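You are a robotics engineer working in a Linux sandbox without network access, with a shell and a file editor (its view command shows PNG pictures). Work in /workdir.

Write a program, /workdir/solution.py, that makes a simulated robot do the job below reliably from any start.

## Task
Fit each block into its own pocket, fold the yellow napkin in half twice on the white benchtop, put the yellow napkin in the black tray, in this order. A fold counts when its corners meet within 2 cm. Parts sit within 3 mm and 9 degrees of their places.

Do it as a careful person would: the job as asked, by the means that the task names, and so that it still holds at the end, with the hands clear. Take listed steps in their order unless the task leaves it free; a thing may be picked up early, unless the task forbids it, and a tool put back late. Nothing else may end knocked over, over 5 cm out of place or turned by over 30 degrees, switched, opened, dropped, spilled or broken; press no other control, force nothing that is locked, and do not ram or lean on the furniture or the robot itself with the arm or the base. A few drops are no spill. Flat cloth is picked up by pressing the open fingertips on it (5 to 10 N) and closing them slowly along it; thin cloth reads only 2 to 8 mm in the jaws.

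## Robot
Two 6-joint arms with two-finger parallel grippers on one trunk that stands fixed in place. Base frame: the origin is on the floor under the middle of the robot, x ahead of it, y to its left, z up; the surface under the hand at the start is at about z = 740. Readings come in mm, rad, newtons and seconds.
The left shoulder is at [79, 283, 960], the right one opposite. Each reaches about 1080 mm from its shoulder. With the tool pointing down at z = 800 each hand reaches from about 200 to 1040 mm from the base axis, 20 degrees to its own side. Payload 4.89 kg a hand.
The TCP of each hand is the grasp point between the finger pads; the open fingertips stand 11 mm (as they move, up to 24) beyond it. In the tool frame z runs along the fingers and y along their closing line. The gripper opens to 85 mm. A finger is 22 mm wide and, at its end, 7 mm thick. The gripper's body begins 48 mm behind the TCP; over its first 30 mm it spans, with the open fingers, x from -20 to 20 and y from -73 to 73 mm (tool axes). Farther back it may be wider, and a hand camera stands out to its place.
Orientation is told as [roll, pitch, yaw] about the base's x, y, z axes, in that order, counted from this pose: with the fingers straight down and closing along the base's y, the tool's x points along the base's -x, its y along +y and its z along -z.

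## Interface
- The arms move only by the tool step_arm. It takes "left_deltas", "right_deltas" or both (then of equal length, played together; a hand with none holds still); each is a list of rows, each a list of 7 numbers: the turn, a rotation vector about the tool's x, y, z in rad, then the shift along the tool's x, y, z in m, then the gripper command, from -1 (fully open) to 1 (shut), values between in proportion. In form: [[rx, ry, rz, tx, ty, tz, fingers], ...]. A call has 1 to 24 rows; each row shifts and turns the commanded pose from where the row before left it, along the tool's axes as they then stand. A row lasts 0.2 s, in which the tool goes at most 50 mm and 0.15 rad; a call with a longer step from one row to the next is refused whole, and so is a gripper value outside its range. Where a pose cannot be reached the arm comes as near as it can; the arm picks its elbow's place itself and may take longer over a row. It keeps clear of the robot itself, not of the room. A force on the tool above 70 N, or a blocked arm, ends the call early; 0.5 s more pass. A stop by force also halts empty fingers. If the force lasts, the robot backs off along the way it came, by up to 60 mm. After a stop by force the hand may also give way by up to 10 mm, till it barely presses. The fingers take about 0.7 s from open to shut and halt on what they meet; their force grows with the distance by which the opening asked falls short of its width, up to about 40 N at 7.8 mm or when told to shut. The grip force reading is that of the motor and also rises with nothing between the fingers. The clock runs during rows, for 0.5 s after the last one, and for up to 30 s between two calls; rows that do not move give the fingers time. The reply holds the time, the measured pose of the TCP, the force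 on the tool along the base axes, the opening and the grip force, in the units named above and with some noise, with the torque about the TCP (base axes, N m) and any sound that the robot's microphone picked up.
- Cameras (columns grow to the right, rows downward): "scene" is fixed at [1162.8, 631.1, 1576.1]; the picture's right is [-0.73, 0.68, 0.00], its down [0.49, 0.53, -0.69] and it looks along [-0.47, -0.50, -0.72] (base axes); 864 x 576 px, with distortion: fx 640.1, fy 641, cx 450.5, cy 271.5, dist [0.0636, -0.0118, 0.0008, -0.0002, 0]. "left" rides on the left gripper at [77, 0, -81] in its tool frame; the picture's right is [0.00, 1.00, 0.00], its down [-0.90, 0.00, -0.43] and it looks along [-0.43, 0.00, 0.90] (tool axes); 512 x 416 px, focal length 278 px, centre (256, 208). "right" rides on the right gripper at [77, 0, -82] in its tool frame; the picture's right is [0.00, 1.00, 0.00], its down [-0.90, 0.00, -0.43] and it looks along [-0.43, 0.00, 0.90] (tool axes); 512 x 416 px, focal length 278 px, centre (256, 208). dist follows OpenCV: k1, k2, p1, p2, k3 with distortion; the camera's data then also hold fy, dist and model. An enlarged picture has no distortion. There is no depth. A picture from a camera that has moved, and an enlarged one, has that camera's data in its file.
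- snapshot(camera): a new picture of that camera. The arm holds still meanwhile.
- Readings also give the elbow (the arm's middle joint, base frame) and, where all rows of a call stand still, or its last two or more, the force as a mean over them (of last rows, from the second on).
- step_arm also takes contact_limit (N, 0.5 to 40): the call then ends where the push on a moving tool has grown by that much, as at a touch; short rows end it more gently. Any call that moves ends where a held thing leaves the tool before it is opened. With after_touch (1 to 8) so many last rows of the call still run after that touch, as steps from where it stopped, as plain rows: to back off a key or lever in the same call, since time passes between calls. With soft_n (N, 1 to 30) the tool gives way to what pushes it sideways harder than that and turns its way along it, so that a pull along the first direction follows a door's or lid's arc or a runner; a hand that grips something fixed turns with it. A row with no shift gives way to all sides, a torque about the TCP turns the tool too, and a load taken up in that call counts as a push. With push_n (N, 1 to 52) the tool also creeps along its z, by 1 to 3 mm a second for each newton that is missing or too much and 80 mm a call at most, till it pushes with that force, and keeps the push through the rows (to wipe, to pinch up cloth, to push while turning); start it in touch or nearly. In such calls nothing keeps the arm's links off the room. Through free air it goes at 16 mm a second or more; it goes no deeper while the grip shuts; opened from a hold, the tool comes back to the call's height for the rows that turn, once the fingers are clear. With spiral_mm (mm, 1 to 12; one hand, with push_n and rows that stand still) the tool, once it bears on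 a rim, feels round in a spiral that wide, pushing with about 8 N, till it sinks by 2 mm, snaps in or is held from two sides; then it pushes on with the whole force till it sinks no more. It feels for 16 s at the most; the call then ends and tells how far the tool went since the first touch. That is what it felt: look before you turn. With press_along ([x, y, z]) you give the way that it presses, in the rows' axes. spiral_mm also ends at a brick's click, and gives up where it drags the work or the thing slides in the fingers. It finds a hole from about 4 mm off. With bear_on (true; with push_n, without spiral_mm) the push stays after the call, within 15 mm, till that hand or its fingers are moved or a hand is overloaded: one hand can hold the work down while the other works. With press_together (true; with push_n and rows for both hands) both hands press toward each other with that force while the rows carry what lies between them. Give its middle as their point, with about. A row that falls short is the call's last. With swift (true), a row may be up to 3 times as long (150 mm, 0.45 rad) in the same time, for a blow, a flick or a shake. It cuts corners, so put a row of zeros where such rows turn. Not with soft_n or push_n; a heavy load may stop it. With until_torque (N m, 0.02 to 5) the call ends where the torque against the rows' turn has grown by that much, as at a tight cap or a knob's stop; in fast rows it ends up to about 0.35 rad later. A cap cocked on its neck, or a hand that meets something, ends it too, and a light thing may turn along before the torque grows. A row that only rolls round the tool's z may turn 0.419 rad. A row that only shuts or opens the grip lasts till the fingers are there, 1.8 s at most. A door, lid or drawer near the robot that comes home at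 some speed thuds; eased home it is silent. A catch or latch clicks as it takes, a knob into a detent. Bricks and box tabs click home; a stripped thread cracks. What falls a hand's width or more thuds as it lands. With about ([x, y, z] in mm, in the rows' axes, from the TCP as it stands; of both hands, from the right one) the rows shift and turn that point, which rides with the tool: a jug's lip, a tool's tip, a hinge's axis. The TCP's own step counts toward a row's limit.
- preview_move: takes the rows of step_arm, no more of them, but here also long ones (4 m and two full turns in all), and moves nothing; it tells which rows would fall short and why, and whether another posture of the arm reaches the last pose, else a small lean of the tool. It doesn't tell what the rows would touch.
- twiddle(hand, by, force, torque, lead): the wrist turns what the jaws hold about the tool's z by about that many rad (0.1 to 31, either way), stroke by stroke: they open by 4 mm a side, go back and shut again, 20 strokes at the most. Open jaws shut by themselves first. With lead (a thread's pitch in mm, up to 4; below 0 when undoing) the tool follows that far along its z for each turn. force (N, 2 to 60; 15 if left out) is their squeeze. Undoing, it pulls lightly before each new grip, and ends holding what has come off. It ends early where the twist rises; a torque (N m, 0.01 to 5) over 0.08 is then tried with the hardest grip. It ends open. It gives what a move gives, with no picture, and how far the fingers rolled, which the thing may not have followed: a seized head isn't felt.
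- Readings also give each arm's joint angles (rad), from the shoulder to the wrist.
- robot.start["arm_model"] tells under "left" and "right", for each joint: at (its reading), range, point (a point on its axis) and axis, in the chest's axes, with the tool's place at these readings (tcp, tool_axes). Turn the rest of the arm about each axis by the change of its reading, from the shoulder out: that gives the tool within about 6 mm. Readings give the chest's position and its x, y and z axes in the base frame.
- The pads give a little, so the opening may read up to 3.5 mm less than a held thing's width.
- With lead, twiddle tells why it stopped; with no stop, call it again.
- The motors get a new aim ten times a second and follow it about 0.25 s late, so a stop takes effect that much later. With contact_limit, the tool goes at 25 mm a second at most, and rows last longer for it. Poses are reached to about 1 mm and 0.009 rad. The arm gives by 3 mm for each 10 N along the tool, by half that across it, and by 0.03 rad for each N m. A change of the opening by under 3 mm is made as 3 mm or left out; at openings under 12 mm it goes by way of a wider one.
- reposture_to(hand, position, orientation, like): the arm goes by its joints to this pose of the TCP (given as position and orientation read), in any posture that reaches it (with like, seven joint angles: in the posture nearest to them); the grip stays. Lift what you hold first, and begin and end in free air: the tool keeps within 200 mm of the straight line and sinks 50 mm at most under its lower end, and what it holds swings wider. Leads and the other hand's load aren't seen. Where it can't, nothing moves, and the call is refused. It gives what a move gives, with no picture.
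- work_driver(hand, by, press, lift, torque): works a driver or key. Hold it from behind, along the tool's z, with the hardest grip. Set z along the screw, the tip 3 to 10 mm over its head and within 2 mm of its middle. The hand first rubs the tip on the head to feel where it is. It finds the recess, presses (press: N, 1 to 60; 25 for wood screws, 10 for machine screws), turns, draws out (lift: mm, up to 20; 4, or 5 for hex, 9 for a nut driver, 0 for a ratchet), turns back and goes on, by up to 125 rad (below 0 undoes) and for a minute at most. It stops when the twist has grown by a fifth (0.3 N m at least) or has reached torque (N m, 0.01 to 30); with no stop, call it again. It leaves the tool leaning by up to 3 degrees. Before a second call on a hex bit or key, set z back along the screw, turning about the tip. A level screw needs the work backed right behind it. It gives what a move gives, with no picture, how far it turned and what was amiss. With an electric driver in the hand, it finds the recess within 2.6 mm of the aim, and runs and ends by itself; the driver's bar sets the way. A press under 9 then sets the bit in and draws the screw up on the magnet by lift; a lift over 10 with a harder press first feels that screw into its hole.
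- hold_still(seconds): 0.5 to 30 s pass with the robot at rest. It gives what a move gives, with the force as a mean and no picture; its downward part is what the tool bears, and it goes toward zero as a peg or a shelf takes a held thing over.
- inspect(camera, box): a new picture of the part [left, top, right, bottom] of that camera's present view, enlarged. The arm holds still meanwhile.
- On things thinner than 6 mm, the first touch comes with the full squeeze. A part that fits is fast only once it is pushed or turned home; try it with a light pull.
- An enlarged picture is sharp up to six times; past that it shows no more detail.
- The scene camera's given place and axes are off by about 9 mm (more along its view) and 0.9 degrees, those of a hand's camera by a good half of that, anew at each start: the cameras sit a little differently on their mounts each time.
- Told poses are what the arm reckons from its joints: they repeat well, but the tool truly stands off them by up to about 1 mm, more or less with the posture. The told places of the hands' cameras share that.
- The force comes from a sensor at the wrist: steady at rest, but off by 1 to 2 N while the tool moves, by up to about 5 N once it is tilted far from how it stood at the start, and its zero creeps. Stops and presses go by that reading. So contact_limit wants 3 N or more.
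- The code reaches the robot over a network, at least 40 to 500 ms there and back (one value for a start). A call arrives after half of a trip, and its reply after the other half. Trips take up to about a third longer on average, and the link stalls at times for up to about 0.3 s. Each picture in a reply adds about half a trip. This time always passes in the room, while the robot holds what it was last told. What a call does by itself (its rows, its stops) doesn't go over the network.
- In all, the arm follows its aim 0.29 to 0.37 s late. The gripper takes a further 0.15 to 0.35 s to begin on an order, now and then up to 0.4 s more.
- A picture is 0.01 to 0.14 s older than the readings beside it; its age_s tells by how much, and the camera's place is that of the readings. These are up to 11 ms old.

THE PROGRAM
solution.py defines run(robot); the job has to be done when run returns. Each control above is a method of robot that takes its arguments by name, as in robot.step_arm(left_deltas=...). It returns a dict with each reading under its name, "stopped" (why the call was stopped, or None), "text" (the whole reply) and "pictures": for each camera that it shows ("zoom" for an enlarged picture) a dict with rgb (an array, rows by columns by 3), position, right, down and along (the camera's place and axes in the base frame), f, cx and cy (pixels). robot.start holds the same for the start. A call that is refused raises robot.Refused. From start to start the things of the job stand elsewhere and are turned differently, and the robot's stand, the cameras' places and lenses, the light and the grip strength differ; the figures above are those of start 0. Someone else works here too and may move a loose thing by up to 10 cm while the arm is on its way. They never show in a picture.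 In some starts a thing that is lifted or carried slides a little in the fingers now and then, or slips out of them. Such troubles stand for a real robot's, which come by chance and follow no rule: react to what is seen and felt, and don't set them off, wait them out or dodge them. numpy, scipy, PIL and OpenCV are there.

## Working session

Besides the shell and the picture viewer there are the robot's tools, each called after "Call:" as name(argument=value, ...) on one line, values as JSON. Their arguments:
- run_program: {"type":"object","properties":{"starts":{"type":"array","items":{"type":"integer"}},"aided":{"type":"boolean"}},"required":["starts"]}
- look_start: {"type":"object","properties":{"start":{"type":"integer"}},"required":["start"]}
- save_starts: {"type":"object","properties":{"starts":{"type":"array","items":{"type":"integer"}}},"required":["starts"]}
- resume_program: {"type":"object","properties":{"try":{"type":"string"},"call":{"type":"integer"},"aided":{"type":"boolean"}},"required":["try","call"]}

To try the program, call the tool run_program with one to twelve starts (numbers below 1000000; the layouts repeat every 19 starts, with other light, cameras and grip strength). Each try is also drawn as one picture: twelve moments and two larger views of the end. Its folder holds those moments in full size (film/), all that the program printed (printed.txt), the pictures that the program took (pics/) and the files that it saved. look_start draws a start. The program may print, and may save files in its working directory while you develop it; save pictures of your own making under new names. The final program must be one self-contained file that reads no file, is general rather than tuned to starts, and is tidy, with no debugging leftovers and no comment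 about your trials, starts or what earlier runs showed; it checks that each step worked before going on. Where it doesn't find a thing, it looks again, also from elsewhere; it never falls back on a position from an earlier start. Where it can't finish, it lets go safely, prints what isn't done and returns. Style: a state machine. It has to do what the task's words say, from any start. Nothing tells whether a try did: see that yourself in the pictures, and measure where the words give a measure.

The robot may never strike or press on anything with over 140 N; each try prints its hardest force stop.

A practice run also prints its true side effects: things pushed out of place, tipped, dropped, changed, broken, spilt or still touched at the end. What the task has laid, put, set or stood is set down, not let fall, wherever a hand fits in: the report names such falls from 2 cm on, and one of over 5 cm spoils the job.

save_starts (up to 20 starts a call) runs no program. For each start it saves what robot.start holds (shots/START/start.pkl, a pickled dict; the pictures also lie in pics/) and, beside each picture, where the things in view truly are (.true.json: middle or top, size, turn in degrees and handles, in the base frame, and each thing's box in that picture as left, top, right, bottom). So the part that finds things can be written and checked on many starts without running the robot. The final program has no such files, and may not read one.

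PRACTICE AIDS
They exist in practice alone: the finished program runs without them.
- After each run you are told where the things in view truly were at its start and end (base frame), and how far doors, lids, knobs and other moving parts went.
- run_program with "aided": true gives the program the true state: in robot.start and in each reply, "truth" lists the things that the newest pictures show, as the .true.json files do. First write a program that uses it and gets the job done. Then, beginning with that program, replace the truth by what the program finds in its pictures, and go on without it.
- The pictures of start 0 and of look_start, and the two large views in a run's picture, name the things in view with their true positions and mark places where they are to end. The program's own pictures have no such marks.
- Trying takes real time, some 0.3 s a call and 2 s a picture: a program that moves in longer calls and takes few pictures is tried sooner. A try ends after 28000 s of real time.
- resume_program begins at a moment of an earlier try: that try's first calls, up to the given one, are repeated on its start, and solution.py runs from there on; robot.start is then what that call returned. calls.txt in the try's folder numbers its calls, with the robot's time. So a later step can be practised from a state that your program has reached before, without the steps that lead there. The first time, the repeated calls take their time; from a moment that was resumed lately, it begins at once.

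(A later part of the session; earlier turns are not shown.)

```bash
cd /workdir && wc -l src/*.py && cat src/p1_core.py
```

```text
   506 src/p1_core.py
    78 src/p2_parts.py
   350 src/p3_sight.py
   103 src/p4_grips.py
   330 src/p5_napkin_sight.py
   209 src/p6_survey.py
   179 src/p7_blocks.py
   559 src/p8_napkin.py
   287 src/p9_job.py
  2601 total
"""Fit nine blocks into their pockets, fold the napkin twice and lay it in the tray.

Lengths are in mm, angles in rad, and places in the robot's base frame.
"""
from collections import namedtuple
from enum import Enum, auto
from functools import partial
from itertools import product

import cv2
import numpy as np
from scipy import ndimage
from scipy.optimize import least_squares
from scipy.spatial.transform import Rotation

# ---------------------------------------------------------------- geometry

UP = np.array([0.0, 0.0, 1.0])
FINGERS_DOWN = np.diag([-1.0, 1.0, -1.0])
BENCH_Z = 740.0


class Trouble(Exception):
    """A step did not work out; the text says what was seen or felt."""


def wrap(angle):
    return (angle + np.pi) % (2 * np.pi) - np.pi


def length(v):
    return np.linalg.norm(v, axis=-1)


def unit(v):
    v = np.asarray(v, float)
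    return v / np.maximum(length(v), 1e-9)[..., None]


def heading(v):
    return float(np.arctan2(v[1], v[0]))


def towards(angle):
    return np.array([np.cos(angle), np.sin(angle)])


def left_of(v):
    return np.stack([-v[..., 1], v[..., 0]], -1)


def at_height(xy, z):
    xy = np.asarray(xy, float)[..., :2]
    return np.concatenate([xy, np.full(xy.shape[:-1] + (1,), float(z))], -1)


def turn(yaw=0.0, pitch=0.0, roll=0.0):
    cy, sy, cp, sp, cr, sr = (f(a) for a in (yaw, pitch, roll) for f in (np.cos, np.sin))
    return np.array([[cy * cp, cy * sp * sr - sy * cr, cy * sp * cr + sy * sr],
                     [sy * cp, sy * sp * sr + cy * cr, sy * sp * cr - cy * sr],
                     [-sp, cp * sr, cp * cr]])


def spin(rotvec):
    return cv2.Rodrigues(np.asarray(rotvec, float))[0]


def rotvec_of(axes):
    return Rotation.from_matrix(axes).as_rotvec()


class Frame:
    """A rigid placement: origin p and axes R (as columns)."""

    def __init__(self, p, R=None):
        self.p = np.array(p, float)
        self.R = np.eye(3) if R is None else np.array(R, float)

    def __matmul__(self, other):
        return Frame(self.p + self.R @ other.p, self.R @ other.R)

    def inverse(self):
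        return Frame(-self.R.T @ self.p, self.R.T)

    def carry(self, points):
        return np.asarray(points, float) @ self.R.T + self.p

    def local(self, points):
        return (np.asarray(points, float) - self.p) @ self.R

    def shifted(self, by):
        return Frame(self.p + by, self.R)

    def raised(self, by):
        return self.shifted(by * UP)

    def backed(self, by):
        return self.shifted(-by * self.R[:, 2])

    @property
    def yaw(self):
        return heading(self.R[:, 0])

    @property
    def lean(self):
        return float(np.arccos(np.clip(abs(self.R[2, 2]), 0, 1)))


def tool_pose(p, yaw=0.0, pitch=0.0, roll=0.0):
    return Frame(p, turn(yaw, pitch, roll) @ FINGERS_DOWN)


def tool_angles(pose):
    m = pose.R @ FINGERS_DOWN
    return np.array([np.arctan2(m[1, 0], m[0, 0]), -np.arcsin(np.clip(m[2, 0], -1, 1)),
                     np.arctan2(m[2, 1], m[2, 2])])


def straight_down(pose):
    """The way down, in a tool's axes."""
    return [float(v) for v in -pose.R[2]]


def outside_by(polygon, points):
    """Signed distance of points from a convex, anticlockwise polygon (a lower bound outside)."""
    normals = -left_of(unit(np.roll(polygon, -1, 0) - polygon))
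    return (points @ normals.T - (polygon * normals).sum(1)).max(-1)


def hull_of(points):
    return cv2.convexHull(np.float32(points))[:, 0].astype(float)


# ---------------------------------------------------------------- cameras

class Picture:
    """An image with its camera; `fix` corrects the told camera place, in the camera's own axes."""

    def __init__(self, data, fix=None):
        self.rgb = np.asarray(data["rgb"])
        axes = np.column_stack([data["right"], data["down"], data["along"]])
        u, _, vt = np.linalg.svd(axes)
        self.told = Frame(data["position"], u @ vt)
        self.camera = self.told if fix is None else self.told @ fix
        self.f = np.array([data["f"], data.get("fy", data["f"])], float)
        self.centre = np.array([data["cx"], data["cy"]], float) - 0.5
        self.size = np.array(self.rgb.shape[1::-1])
        if np.any(data.get("dist", 0)):
            matrix = np.array([[self.f[0], 0, self.centre[0]], [0, self.f[1], self.centre[1]], [0, 0, 1]])
            self.rgb = cv2.undistort(self.rgb, matrix, np.asarray(data["dist"], float))
        self.hand = np.zeros(self.rgb.shape[:2], bool)
        self.tool = None

    def pixels(self, points, camera=None):
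        q = (camera or self.camera).local(points)
        return self.centre + self.f * q[..., :2] / np.maximum(q[..., 2:], 1.0)

    def rays(self, pixels):
        q = (np.asarray(pixels, float) - self.centre) / self.f
        return unit(at_height(q, 1.0) @ self.camera.R.T)

    def on_level(self, pixels, z):
        d = self.rays(pixels)
        return self.camera.p + d * (z - self.camera.p[2]) / np.minimum(d[..., 2:], -1e-3)

    def scale_at(self, point):
        """Pixels to the mm at a point."""
        return self.f[0] / max(self.camera.local(point)[2], 1.0)

    def shows(self, pixels, margin=2):
        inside = ((pixels >= margin) & (pixels <= self.size - 1 - margin)).all(-1)
        ij = np.clip(np.round(pixels), 0, self.size - 1).astype(int)
        return inside & ~self.hand[ij[..., 1], ij[..., 0]]

    def outline_mask(self, points):
        mask = np.zeros(self.rgb.shape[:2], np.uint8)
        hull = hull_of(np.clip(self.pixels(points), -4000, 4000))
        cv2.fillConvexPoly(mask, np.int32(np.round(hull * 8)), 1, shift=3)
        return mask > 0


def sample(image, pixels):
    """Bilinear samples of an image at an array of (column, row) places."""
    pixels = np.float32(pixels)
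    flat = pixels.reshape(-1, 2)
    grid = np.resize(flat, (len(flat) // 1000 + 1, 1000, 2))
    values = cv2.remap(image, grid, None, cv2.INTER_LINEAR, borderMode=cv2.BORDER_REPLICATE)
    return values.reshape((-1,) + image.shape[2:])[:len(flat)].reshape(pixels.shape[:-1] + image.shape[2:])


# ---------------------------------------------------------------- the robot

FULL_OPENING = 85.0
ROW_TURN = 0.14
ROW_SHIFT = 46.0
TRAVEL_Z = BENCH_Z + 125
HAND_BALLS = np.array([(0, y, z, r) for y, z, r in ((22, 8, 16), (34, -25, 22), (36, -62, 32)) for y in (-y, y)]
                      + [(0, 0, -100, 45), (0, 0, -150, 45), (0, 0, -195, 45), (80, 0, -88, 36), (-48, 0, -110, 34)])

Posture = namedtuple("Posture", "azimuth stretch twist across wrist")


def tip_reach(opening):
    """How far the fingertips stand beyond the TCP."""
    return 24.0 - 13.0 * (opening / FULL_OPENING) ** 2


def box_corners(x, y, z):
    return np.array([(a, b, c) for a in x for b in y for c in z], float)


def hand_boxes(opening):
    """Finger pads, finger links, body and camera as (x, y, z) ranges in the tool frame."""
    tip, pad = tip_reach(opening), opening / 2
    boxes = [((-38, 38), (-45, 45), (-150, -60)), ((-20, 20), (-66, 66), (-80, -42)),
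             ((55, 105), (-24, 24), (-110, -62)), ((-70, -35), (-30, 30), (-140, -80))]
    for s in (-1, 1):
        boxes.append(((-11, 11), (s * pad, s * (pad + 8)), (tip - 38, tip)))
        boxes.append(((-14, 14), (s * pad, s * (pad + 28)), (-45, tip - 36)))
    return boxes


class Arm:
    """One arm: its reach, its readings and its camera's mount."""

    def __init__(self, name, start):
        model = start["arm_model"][name]
        points = np.array(model["point"], float)
        axes = np.array(model["axis"], float)
        tcp = np.array(model["tcp"], float)
        across = unit(axes[1])

        def in_plane(v):
            return float(length(v - (v @ across) * across))

        self.name = name
        self.side = 1 if name == "left" else -1
        self.base = np.array(start["chest position"], float) + at_height(points[0], points[1][2])
        self.upper, self.fore = in_plane(points[3] - points[1]), in_plane(points[4] - points[3])
        self.span = self.upper + self.fore
        self.offset = abs(float((tcp - points[0]) @ across))
        self.wrist = abs(float((points[6] - points[5]) @ axes[5]))
        self.hand_length = abs(float((tcp - points[5]) @ axes[6]))
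        self.twist_limit = float(model["range"][6][1])
        self.parking = tool_pose((380, self.side * 540, 1050))
        self.read(start)
        self.order = self.opening
        self.mount = self.pose.inverse() @ Picture(start["pictures"][name]).told
        self.fix = Frame([0, 0, 0])

    def read(self, reply):
        roll, pitch, yaw = reply[self.name + "_orientation"]
        self.pose = tool_pose(reply[self.name + "_position"], yaw, pitch, roll)
        self.opening = float(reply[self.name + "_gripper_width"])
        self.force = np.array(reply.get(self.name + "_mean force", reply[self.name + "_force"]), float)
        self.torque = np.array(reply[self.name + "_ft_torque"], float) @ self.pose.R

    def posture(self, pose):
        """The arm plane's azimuth, the stretch from shoulder to wrist, the last joint's angle, the
        fingers' part across the arm plane and the place of the middle wrist joint."""
        z = pose.R[:, 2]
        w = pose.p - self.hand_length * z - self.base
        azimuth = heading(w) + self.side * np.arcsin(min(1.0, self.offset / max(np.hypot(w[0], w[1]), 1.0)))
        c, s = np.cos(azimuth), np.sin(azimuth)
        u = unit([-z[2] * c, -z[2] * s, z[0] * c + z[1] * s])
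        w = w - self.wrist * u
        twist = -wrap(np.pi - np.arctan2(u @ pose.R[:, 1], u @ pose.R[:, 0]))
        return Posture(azimuth, np.hypot(w[0] * c + w[1] * s, w[2]), twist, z[1] * c - z[0] * s, self.base + w)

    def slack(self, pose):
        """How much farther the arm could stretch; below zero where the pose is out of reach."""
        posture = self.posture(pose)
        if abs(posture.twist) > self.twist_limit - 0.04 or abs(posture.across) > 0.9 or posture.stretch < 150:
            return -1000.0
        return self.span - posture.stretch

    def bulk(self, pose):
        """Balls (x, y, z, radius) that enclose the hand, the wrist and the forearm."""
        posture = self.posture(pose)
        out = at_height(towards(posture.azimuth), 0)
        root = posture.wrist + self.side * self.offset * np.cross(UP, out)
        rise = np.arctan2((root - self.base)[2], (root - self.base) @ out)
        rise += np.arccos(np.clip((self.upper ** 2 + posture.stretch ** 2 - self.fore ** 2)
                                  / (2 * self.upper * posture.stretch), -1, 1))
        elbow = self.base + self.upper * (np.cos(rise) * out + np.sin(rise) * UP)
        joints = [pose.backed(self.hand_length).p, posture.wrist, root, elbow]
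        links = np.vstack([np.linspace(a, b, n) for a, b, n in zip(joints, joints[1:], (3, 4, 9))])
        return np.vstack([np.c_[pose.carry(HAND_BALLS[:, :3]), HAND_BALLS[:, 3]], np.c_[links, np.repeat((56, 74), (8, 8))]])

    def ground_room(self, pose):
        """How far the wrist and the forearm keep above the things on the bench."""
        links = self.bulk(pose)[len(HAND_BALLS):]
        return float((links[:, 2] - links[:, 3]).min() - BENCH_Z - 50)

    def leaning_out(self, pose, pivot):
        """The pose, leant about a point toward the shoulder as little as it takes to reach it."""
        axis = np.cross(at_height(towards(self.posture(pose).azimuth), 0), UP)
        for lean in np.arange(0, 1.3, 0.05):
            leant = Frame(pivot, spin(lean * axis)) @ pose.shifted(-pivot)
            if self.posture(leant).stretch < self.span - 15:
                break
        return leant

    def facing(self, target, distance, yaw=None):
        """A pose from which the camera has a good view of a target."""
        yaw = self.posture(tool_pose(target)).azimuth if yaw is None else yaw
        return self.leaning_out(tool_pose(target, yaw).backed(distance), np.asarray(target, float))

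    def reaches(self, *poses, margin=6.0):
        return all(self.slack(pose) >= margin for pose in poses)

    def angles(self, pose):
        """Yaw, pitch and roll, with the yaw counted so that the wrist never winds past its stop."""
        posture, angles = self.posture(pose), tool_angles(pose)
        angles[0] = posture.azimuth + posture.twist + wrap(angles[0] - posture.azimuth - posture.twist)
        return angles

    def drawn_in(self, pose):
        """The pose, drawn toward the shoulder as far as it takes to reach it."""
        inward = at_height(unit((self.base - pose.p)[:2]), 0)
        for _ in range(60):
            excess = self.posture(pose).stretch - self.span + 5
            if excess <= 0:
                break
            pose = pose.shifted(inward * max(excess, 1.0))
        return pose

    def between(self, a, b, fractions):
        first, last = self.angles(a), self.angles(b)
        return [self.drawn_in(tool_pose(a.p + (b.p - a.p) * t, *(first + (last - first) * t)))
                for t in fractions]

    def rows_needed(self, a, b, step):
        return max(length(b.p - a.p) / step, length(self.angles(b) - self.angles(a)) / ROW_TURN)

    def row(self, a, b):
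        step = a.inverse() @ b
        fingers = np.clip(1 - 2 * self.order / FULL_OPENING, -1, 1)
        return [float(v) for v in (*rotvec_of(step.R), *(step.p / 1000), fingers)]

    def still(self):
        return self.row(self.pose, self.pose)

    def hand_mask(self, picture):
        """Where this hand's own fingers show in its camera's picture."""
        mask = np.zeros(picture.rgb.shape[:2], bool)
        for x, y, z in hand_boxes(self.opening)[4:]:
            grown = [(min(r) - 1.5, max(r) + 1.5) for r in (x, y, z)]
            mask |= picture.outline_mask(picture.tool.carry(box_corners(*grown)))
        for x, y, z in [((-20, 20), (-75, 75), (-70, -36))]:
            mask |= picture.outline_mask(picture.tool.carry(box_corners(x, y, z)))
        return mask


class Rig:
    """The robot's controls, in terms of poses and pictures."""

    def __init__(self, robot):
        self.robot = robot
        self.left, self.right = self.arms = [Arm(name, robot.start) for name in ("left", "right")]
        self.lens = {name: Picture(data) for name, data in robot.start["pictures"].items()}
        self.reply = robot.start

    def other(self, arm):
        return self.right if arm is self.left else self.left

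    def arm_gap(self, poses):
        """The room between the two arms, with one or both at the given poses."""
        a, b = (arm.bulk(poses.get(arm, arm.pose)) for arm in self.arms)
        return float((length(a[:, None, :3] - b[:, :3]) - a[:, None, 3] - b[:, 3]).min())

    def call(self, control, **arguments):
        try:
            reply = getattr(self.robot, control)(**arguments)
        except self.robot.Refused as refusal:
            raise Trouble(f"{control} was refused: {refusal}") from None
        if "left_position" in reply:
            self.reply = reply
            for arm in self.arms:
                arm.read(reply)
        return reply

    def play(self, rows, **options):
        """Play rows for one or both hands; gives the reason of a stop, or None."""
        for first in range(0, len(next(iter(rows.values()))), 24):
            part = {arm.name + "_deltas": own[first:first + 24] for arm, own in rows.items()}
            reply = self.call("step_arm", **part, **options)
            if reply["stopped"]:
                return reply["stopped"]
        return None

    def plan_rows(self, paths, step):
        """Rows through each hand's way points; the hands pass their way points together."""
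        here = {arm: arm.pose for arm in paths}
        rows = {arm: [] for arm in paths}
        steps = np.broadcast_to(step, len(next(iter(paths.values()))))
        for goals, step in zip(zip(*paths.values()), steps):
            legs = dict(zip(paths, goals))
            count = max(1, int(np.ceil(max(a.rows_needed(here[a], g, step) for a, g in legs.items()))))
            for _ in range(30):
                fractions = np.arange(1, count + 1) / count
                poses = {a: [here[a]] + a.between(here[a], g, fractions) for a, g in legs.items()}
                new = {a: [a.row(p, q) for p, q in zip(own, own[1:])] for a, own in poses.items()}
                every = np.vstack(list(new.values()))
                if length(every[:, :3]).max() < 0.149 and length(every[:, 3:6]).max() < 0.0495:
                    break
                count += 1 + count // 5
            for arm in paths:
                rows[arm] += new[arm]
                here[arm] = poses[arm][-1]
        return rows

    def move(self, paths, step=ROW_SHIFT, rest=0, **options):
        """Move through way points at `step` mm a row; gives the reason of a stop, or None."""
        rows = self.plan_rows(paths, step)
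        return self.play({arm: own + [arm.still()] * rest for arm, own in rows.items()}, **options)

    def go(self, paths, step=ROW_SHIFT, rest=0):
        """A move through free air that has to arrive."""
        stop = self.move(paths, step, rest)
        for arm, path in paths.items():
            miss = length(arm.pose.p - arm.drawn_in(path[-1]).p)
            if stop or miss > 20:
                raise Trouble(f"the {arm.name} hand ended {miss:.0f} mm short ({stop or 'out of reach'})")

    def preview(self, paths):
        """What the robot says of a move through some way points."""
        rows = {}
        for arm, path in paths.items():
            poses = [arm.pose]
            for goal in path:
                poses += arm.between(poses[-1], goal, (1 / 3, 2 / 3, 1))
            rows[arm.name + "_deltas"] = [arm.row(a, b) for a, b in zip(poses, poses[1:])]
        return self.call("preview_move", **rows)["text"]

    def allows(self, arm, path):
        """Whether a hand can go through some way points without meeting the robot itself."""
        return arm.reaches(*path) and "fall short" not in self.preview({arm: path})

    def crossing(self, arm, goal, height=TRAVEL_Z):
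        """Way points that rise to a safe height, cross over and come down on the goal."""
        return [arm.pose.raised(max(0.0, height - arm.pose.p[2])),
                goal.raised(max(0.0, height - goal.p[2])), goal]

    def park(self, arm):
        self.travel(arm, arm.parking)

    def clear_way(self, paths):
        """Whether the arms keep apart along these way points."""
        here, gap = {arm: arm.pose for arm in paths}, np.inf
        for goals in zip(*paths.values()):
            legs = {arm: arm.between(here[arm], goal, (0.25, 0.5, 0.75, 1)) for arm, goal in zip(paths, goals)}
            gap = min(gap, *(self.arm_gap(dict(zip(legs, poses))) for poses in zip(*legs.values())))
            here = dict(zip(paths, goals))
        return gap > 200 or gap > 5 and "other arm" not in self.preview(paths)

    def travel(self, arm, goal, height=TRAVEL_Z):
        """Take one hand to a pose over everything on the bench; the other one makes way if it has to."""
        path = self.crossing(arm, goal, height)
        if not self.clear_way({arm: path}):
            other = self.other(arm)
            aside = self.crossing(other, other.pose.shifted((0, other.side * 200, 0)), BENCH_Z + 100)
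            self.move({other: aside + [other.parking]})
        self.go({arm: path}, rest=1)

    def travel_both(self, goals):
        """Take both hands to their poses: together, or else each from its own side, one after the other."""
        direct = {arm: self.crossing(arm, goal) for arm, goal in goals.items()}
        beside = {arm: self.crossing(arm, goal.shifted((0, arm.side * 200, 0))) for arm, goal in goals.items()}
        in_turn = [{arm: beside[arm] + [goal if arm is first else beside[arm][-1], goal] for arm, goal in goals.items()}
                   for first in self.arms]
        self.go(next((paths for paths in [direct] + in_turn if self.clear_way(paths)), direct))

    def set_fingers(self, openings, rest=1):
        for arm, opening in openings.items():
            arm.order = opening
        self.play({arm: [arm.still()] * (1 + rest) for arm in openings})

    def view(self, arm, points=None):
        """A picture from a hand's camera, enlarged on some points if they are given."""
        if points is None:
            data = self.call("snapshot", camera=arm.name)["pictures"][arm.name]
        else:
            box = self.box_round(self.lens[arm.name], arm.pose @ arm.mount @ arm.fix, points)
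            data = self.call("inspect", camera=arm.name, box=box)["pictures"]["zoom"]
        picture = Picture(data, arm.fix)
        picture.tool = picture.told @ arm.mount.inverse()
        picture.hand = arm.hand_mask(picture)
        return picture

    def overview(self, points=None):
        """A picture from the fixed camera, enlarged on some points if they are given."""
        if points is None:
            return Picture(self.call("snapshot", camera="scene")["pictures"]["scene"])
        box = self.box_round(self.lens["scene"], self.lens["scene"].camera, points)
        return Picture(self.call("inspect", camera="scene", box=box)["pictures"]["zoom"])

    @staticmethod
    def box_round(lens, camera, points):
        pixels = np.clip(lens.pixels(points, camera), 0, lens.size)
        low, high = pixels.min(0), pixels.max(0)
        half = lens.size * np.clip(((high - low) / lens.size).max(), 1 / 6, 1) / 2
        middle = np.clip((low + high) / 2, half, lens.size - half)
        return [int(round(v)) for v in (*(middle - half), *(middle + half))]
```

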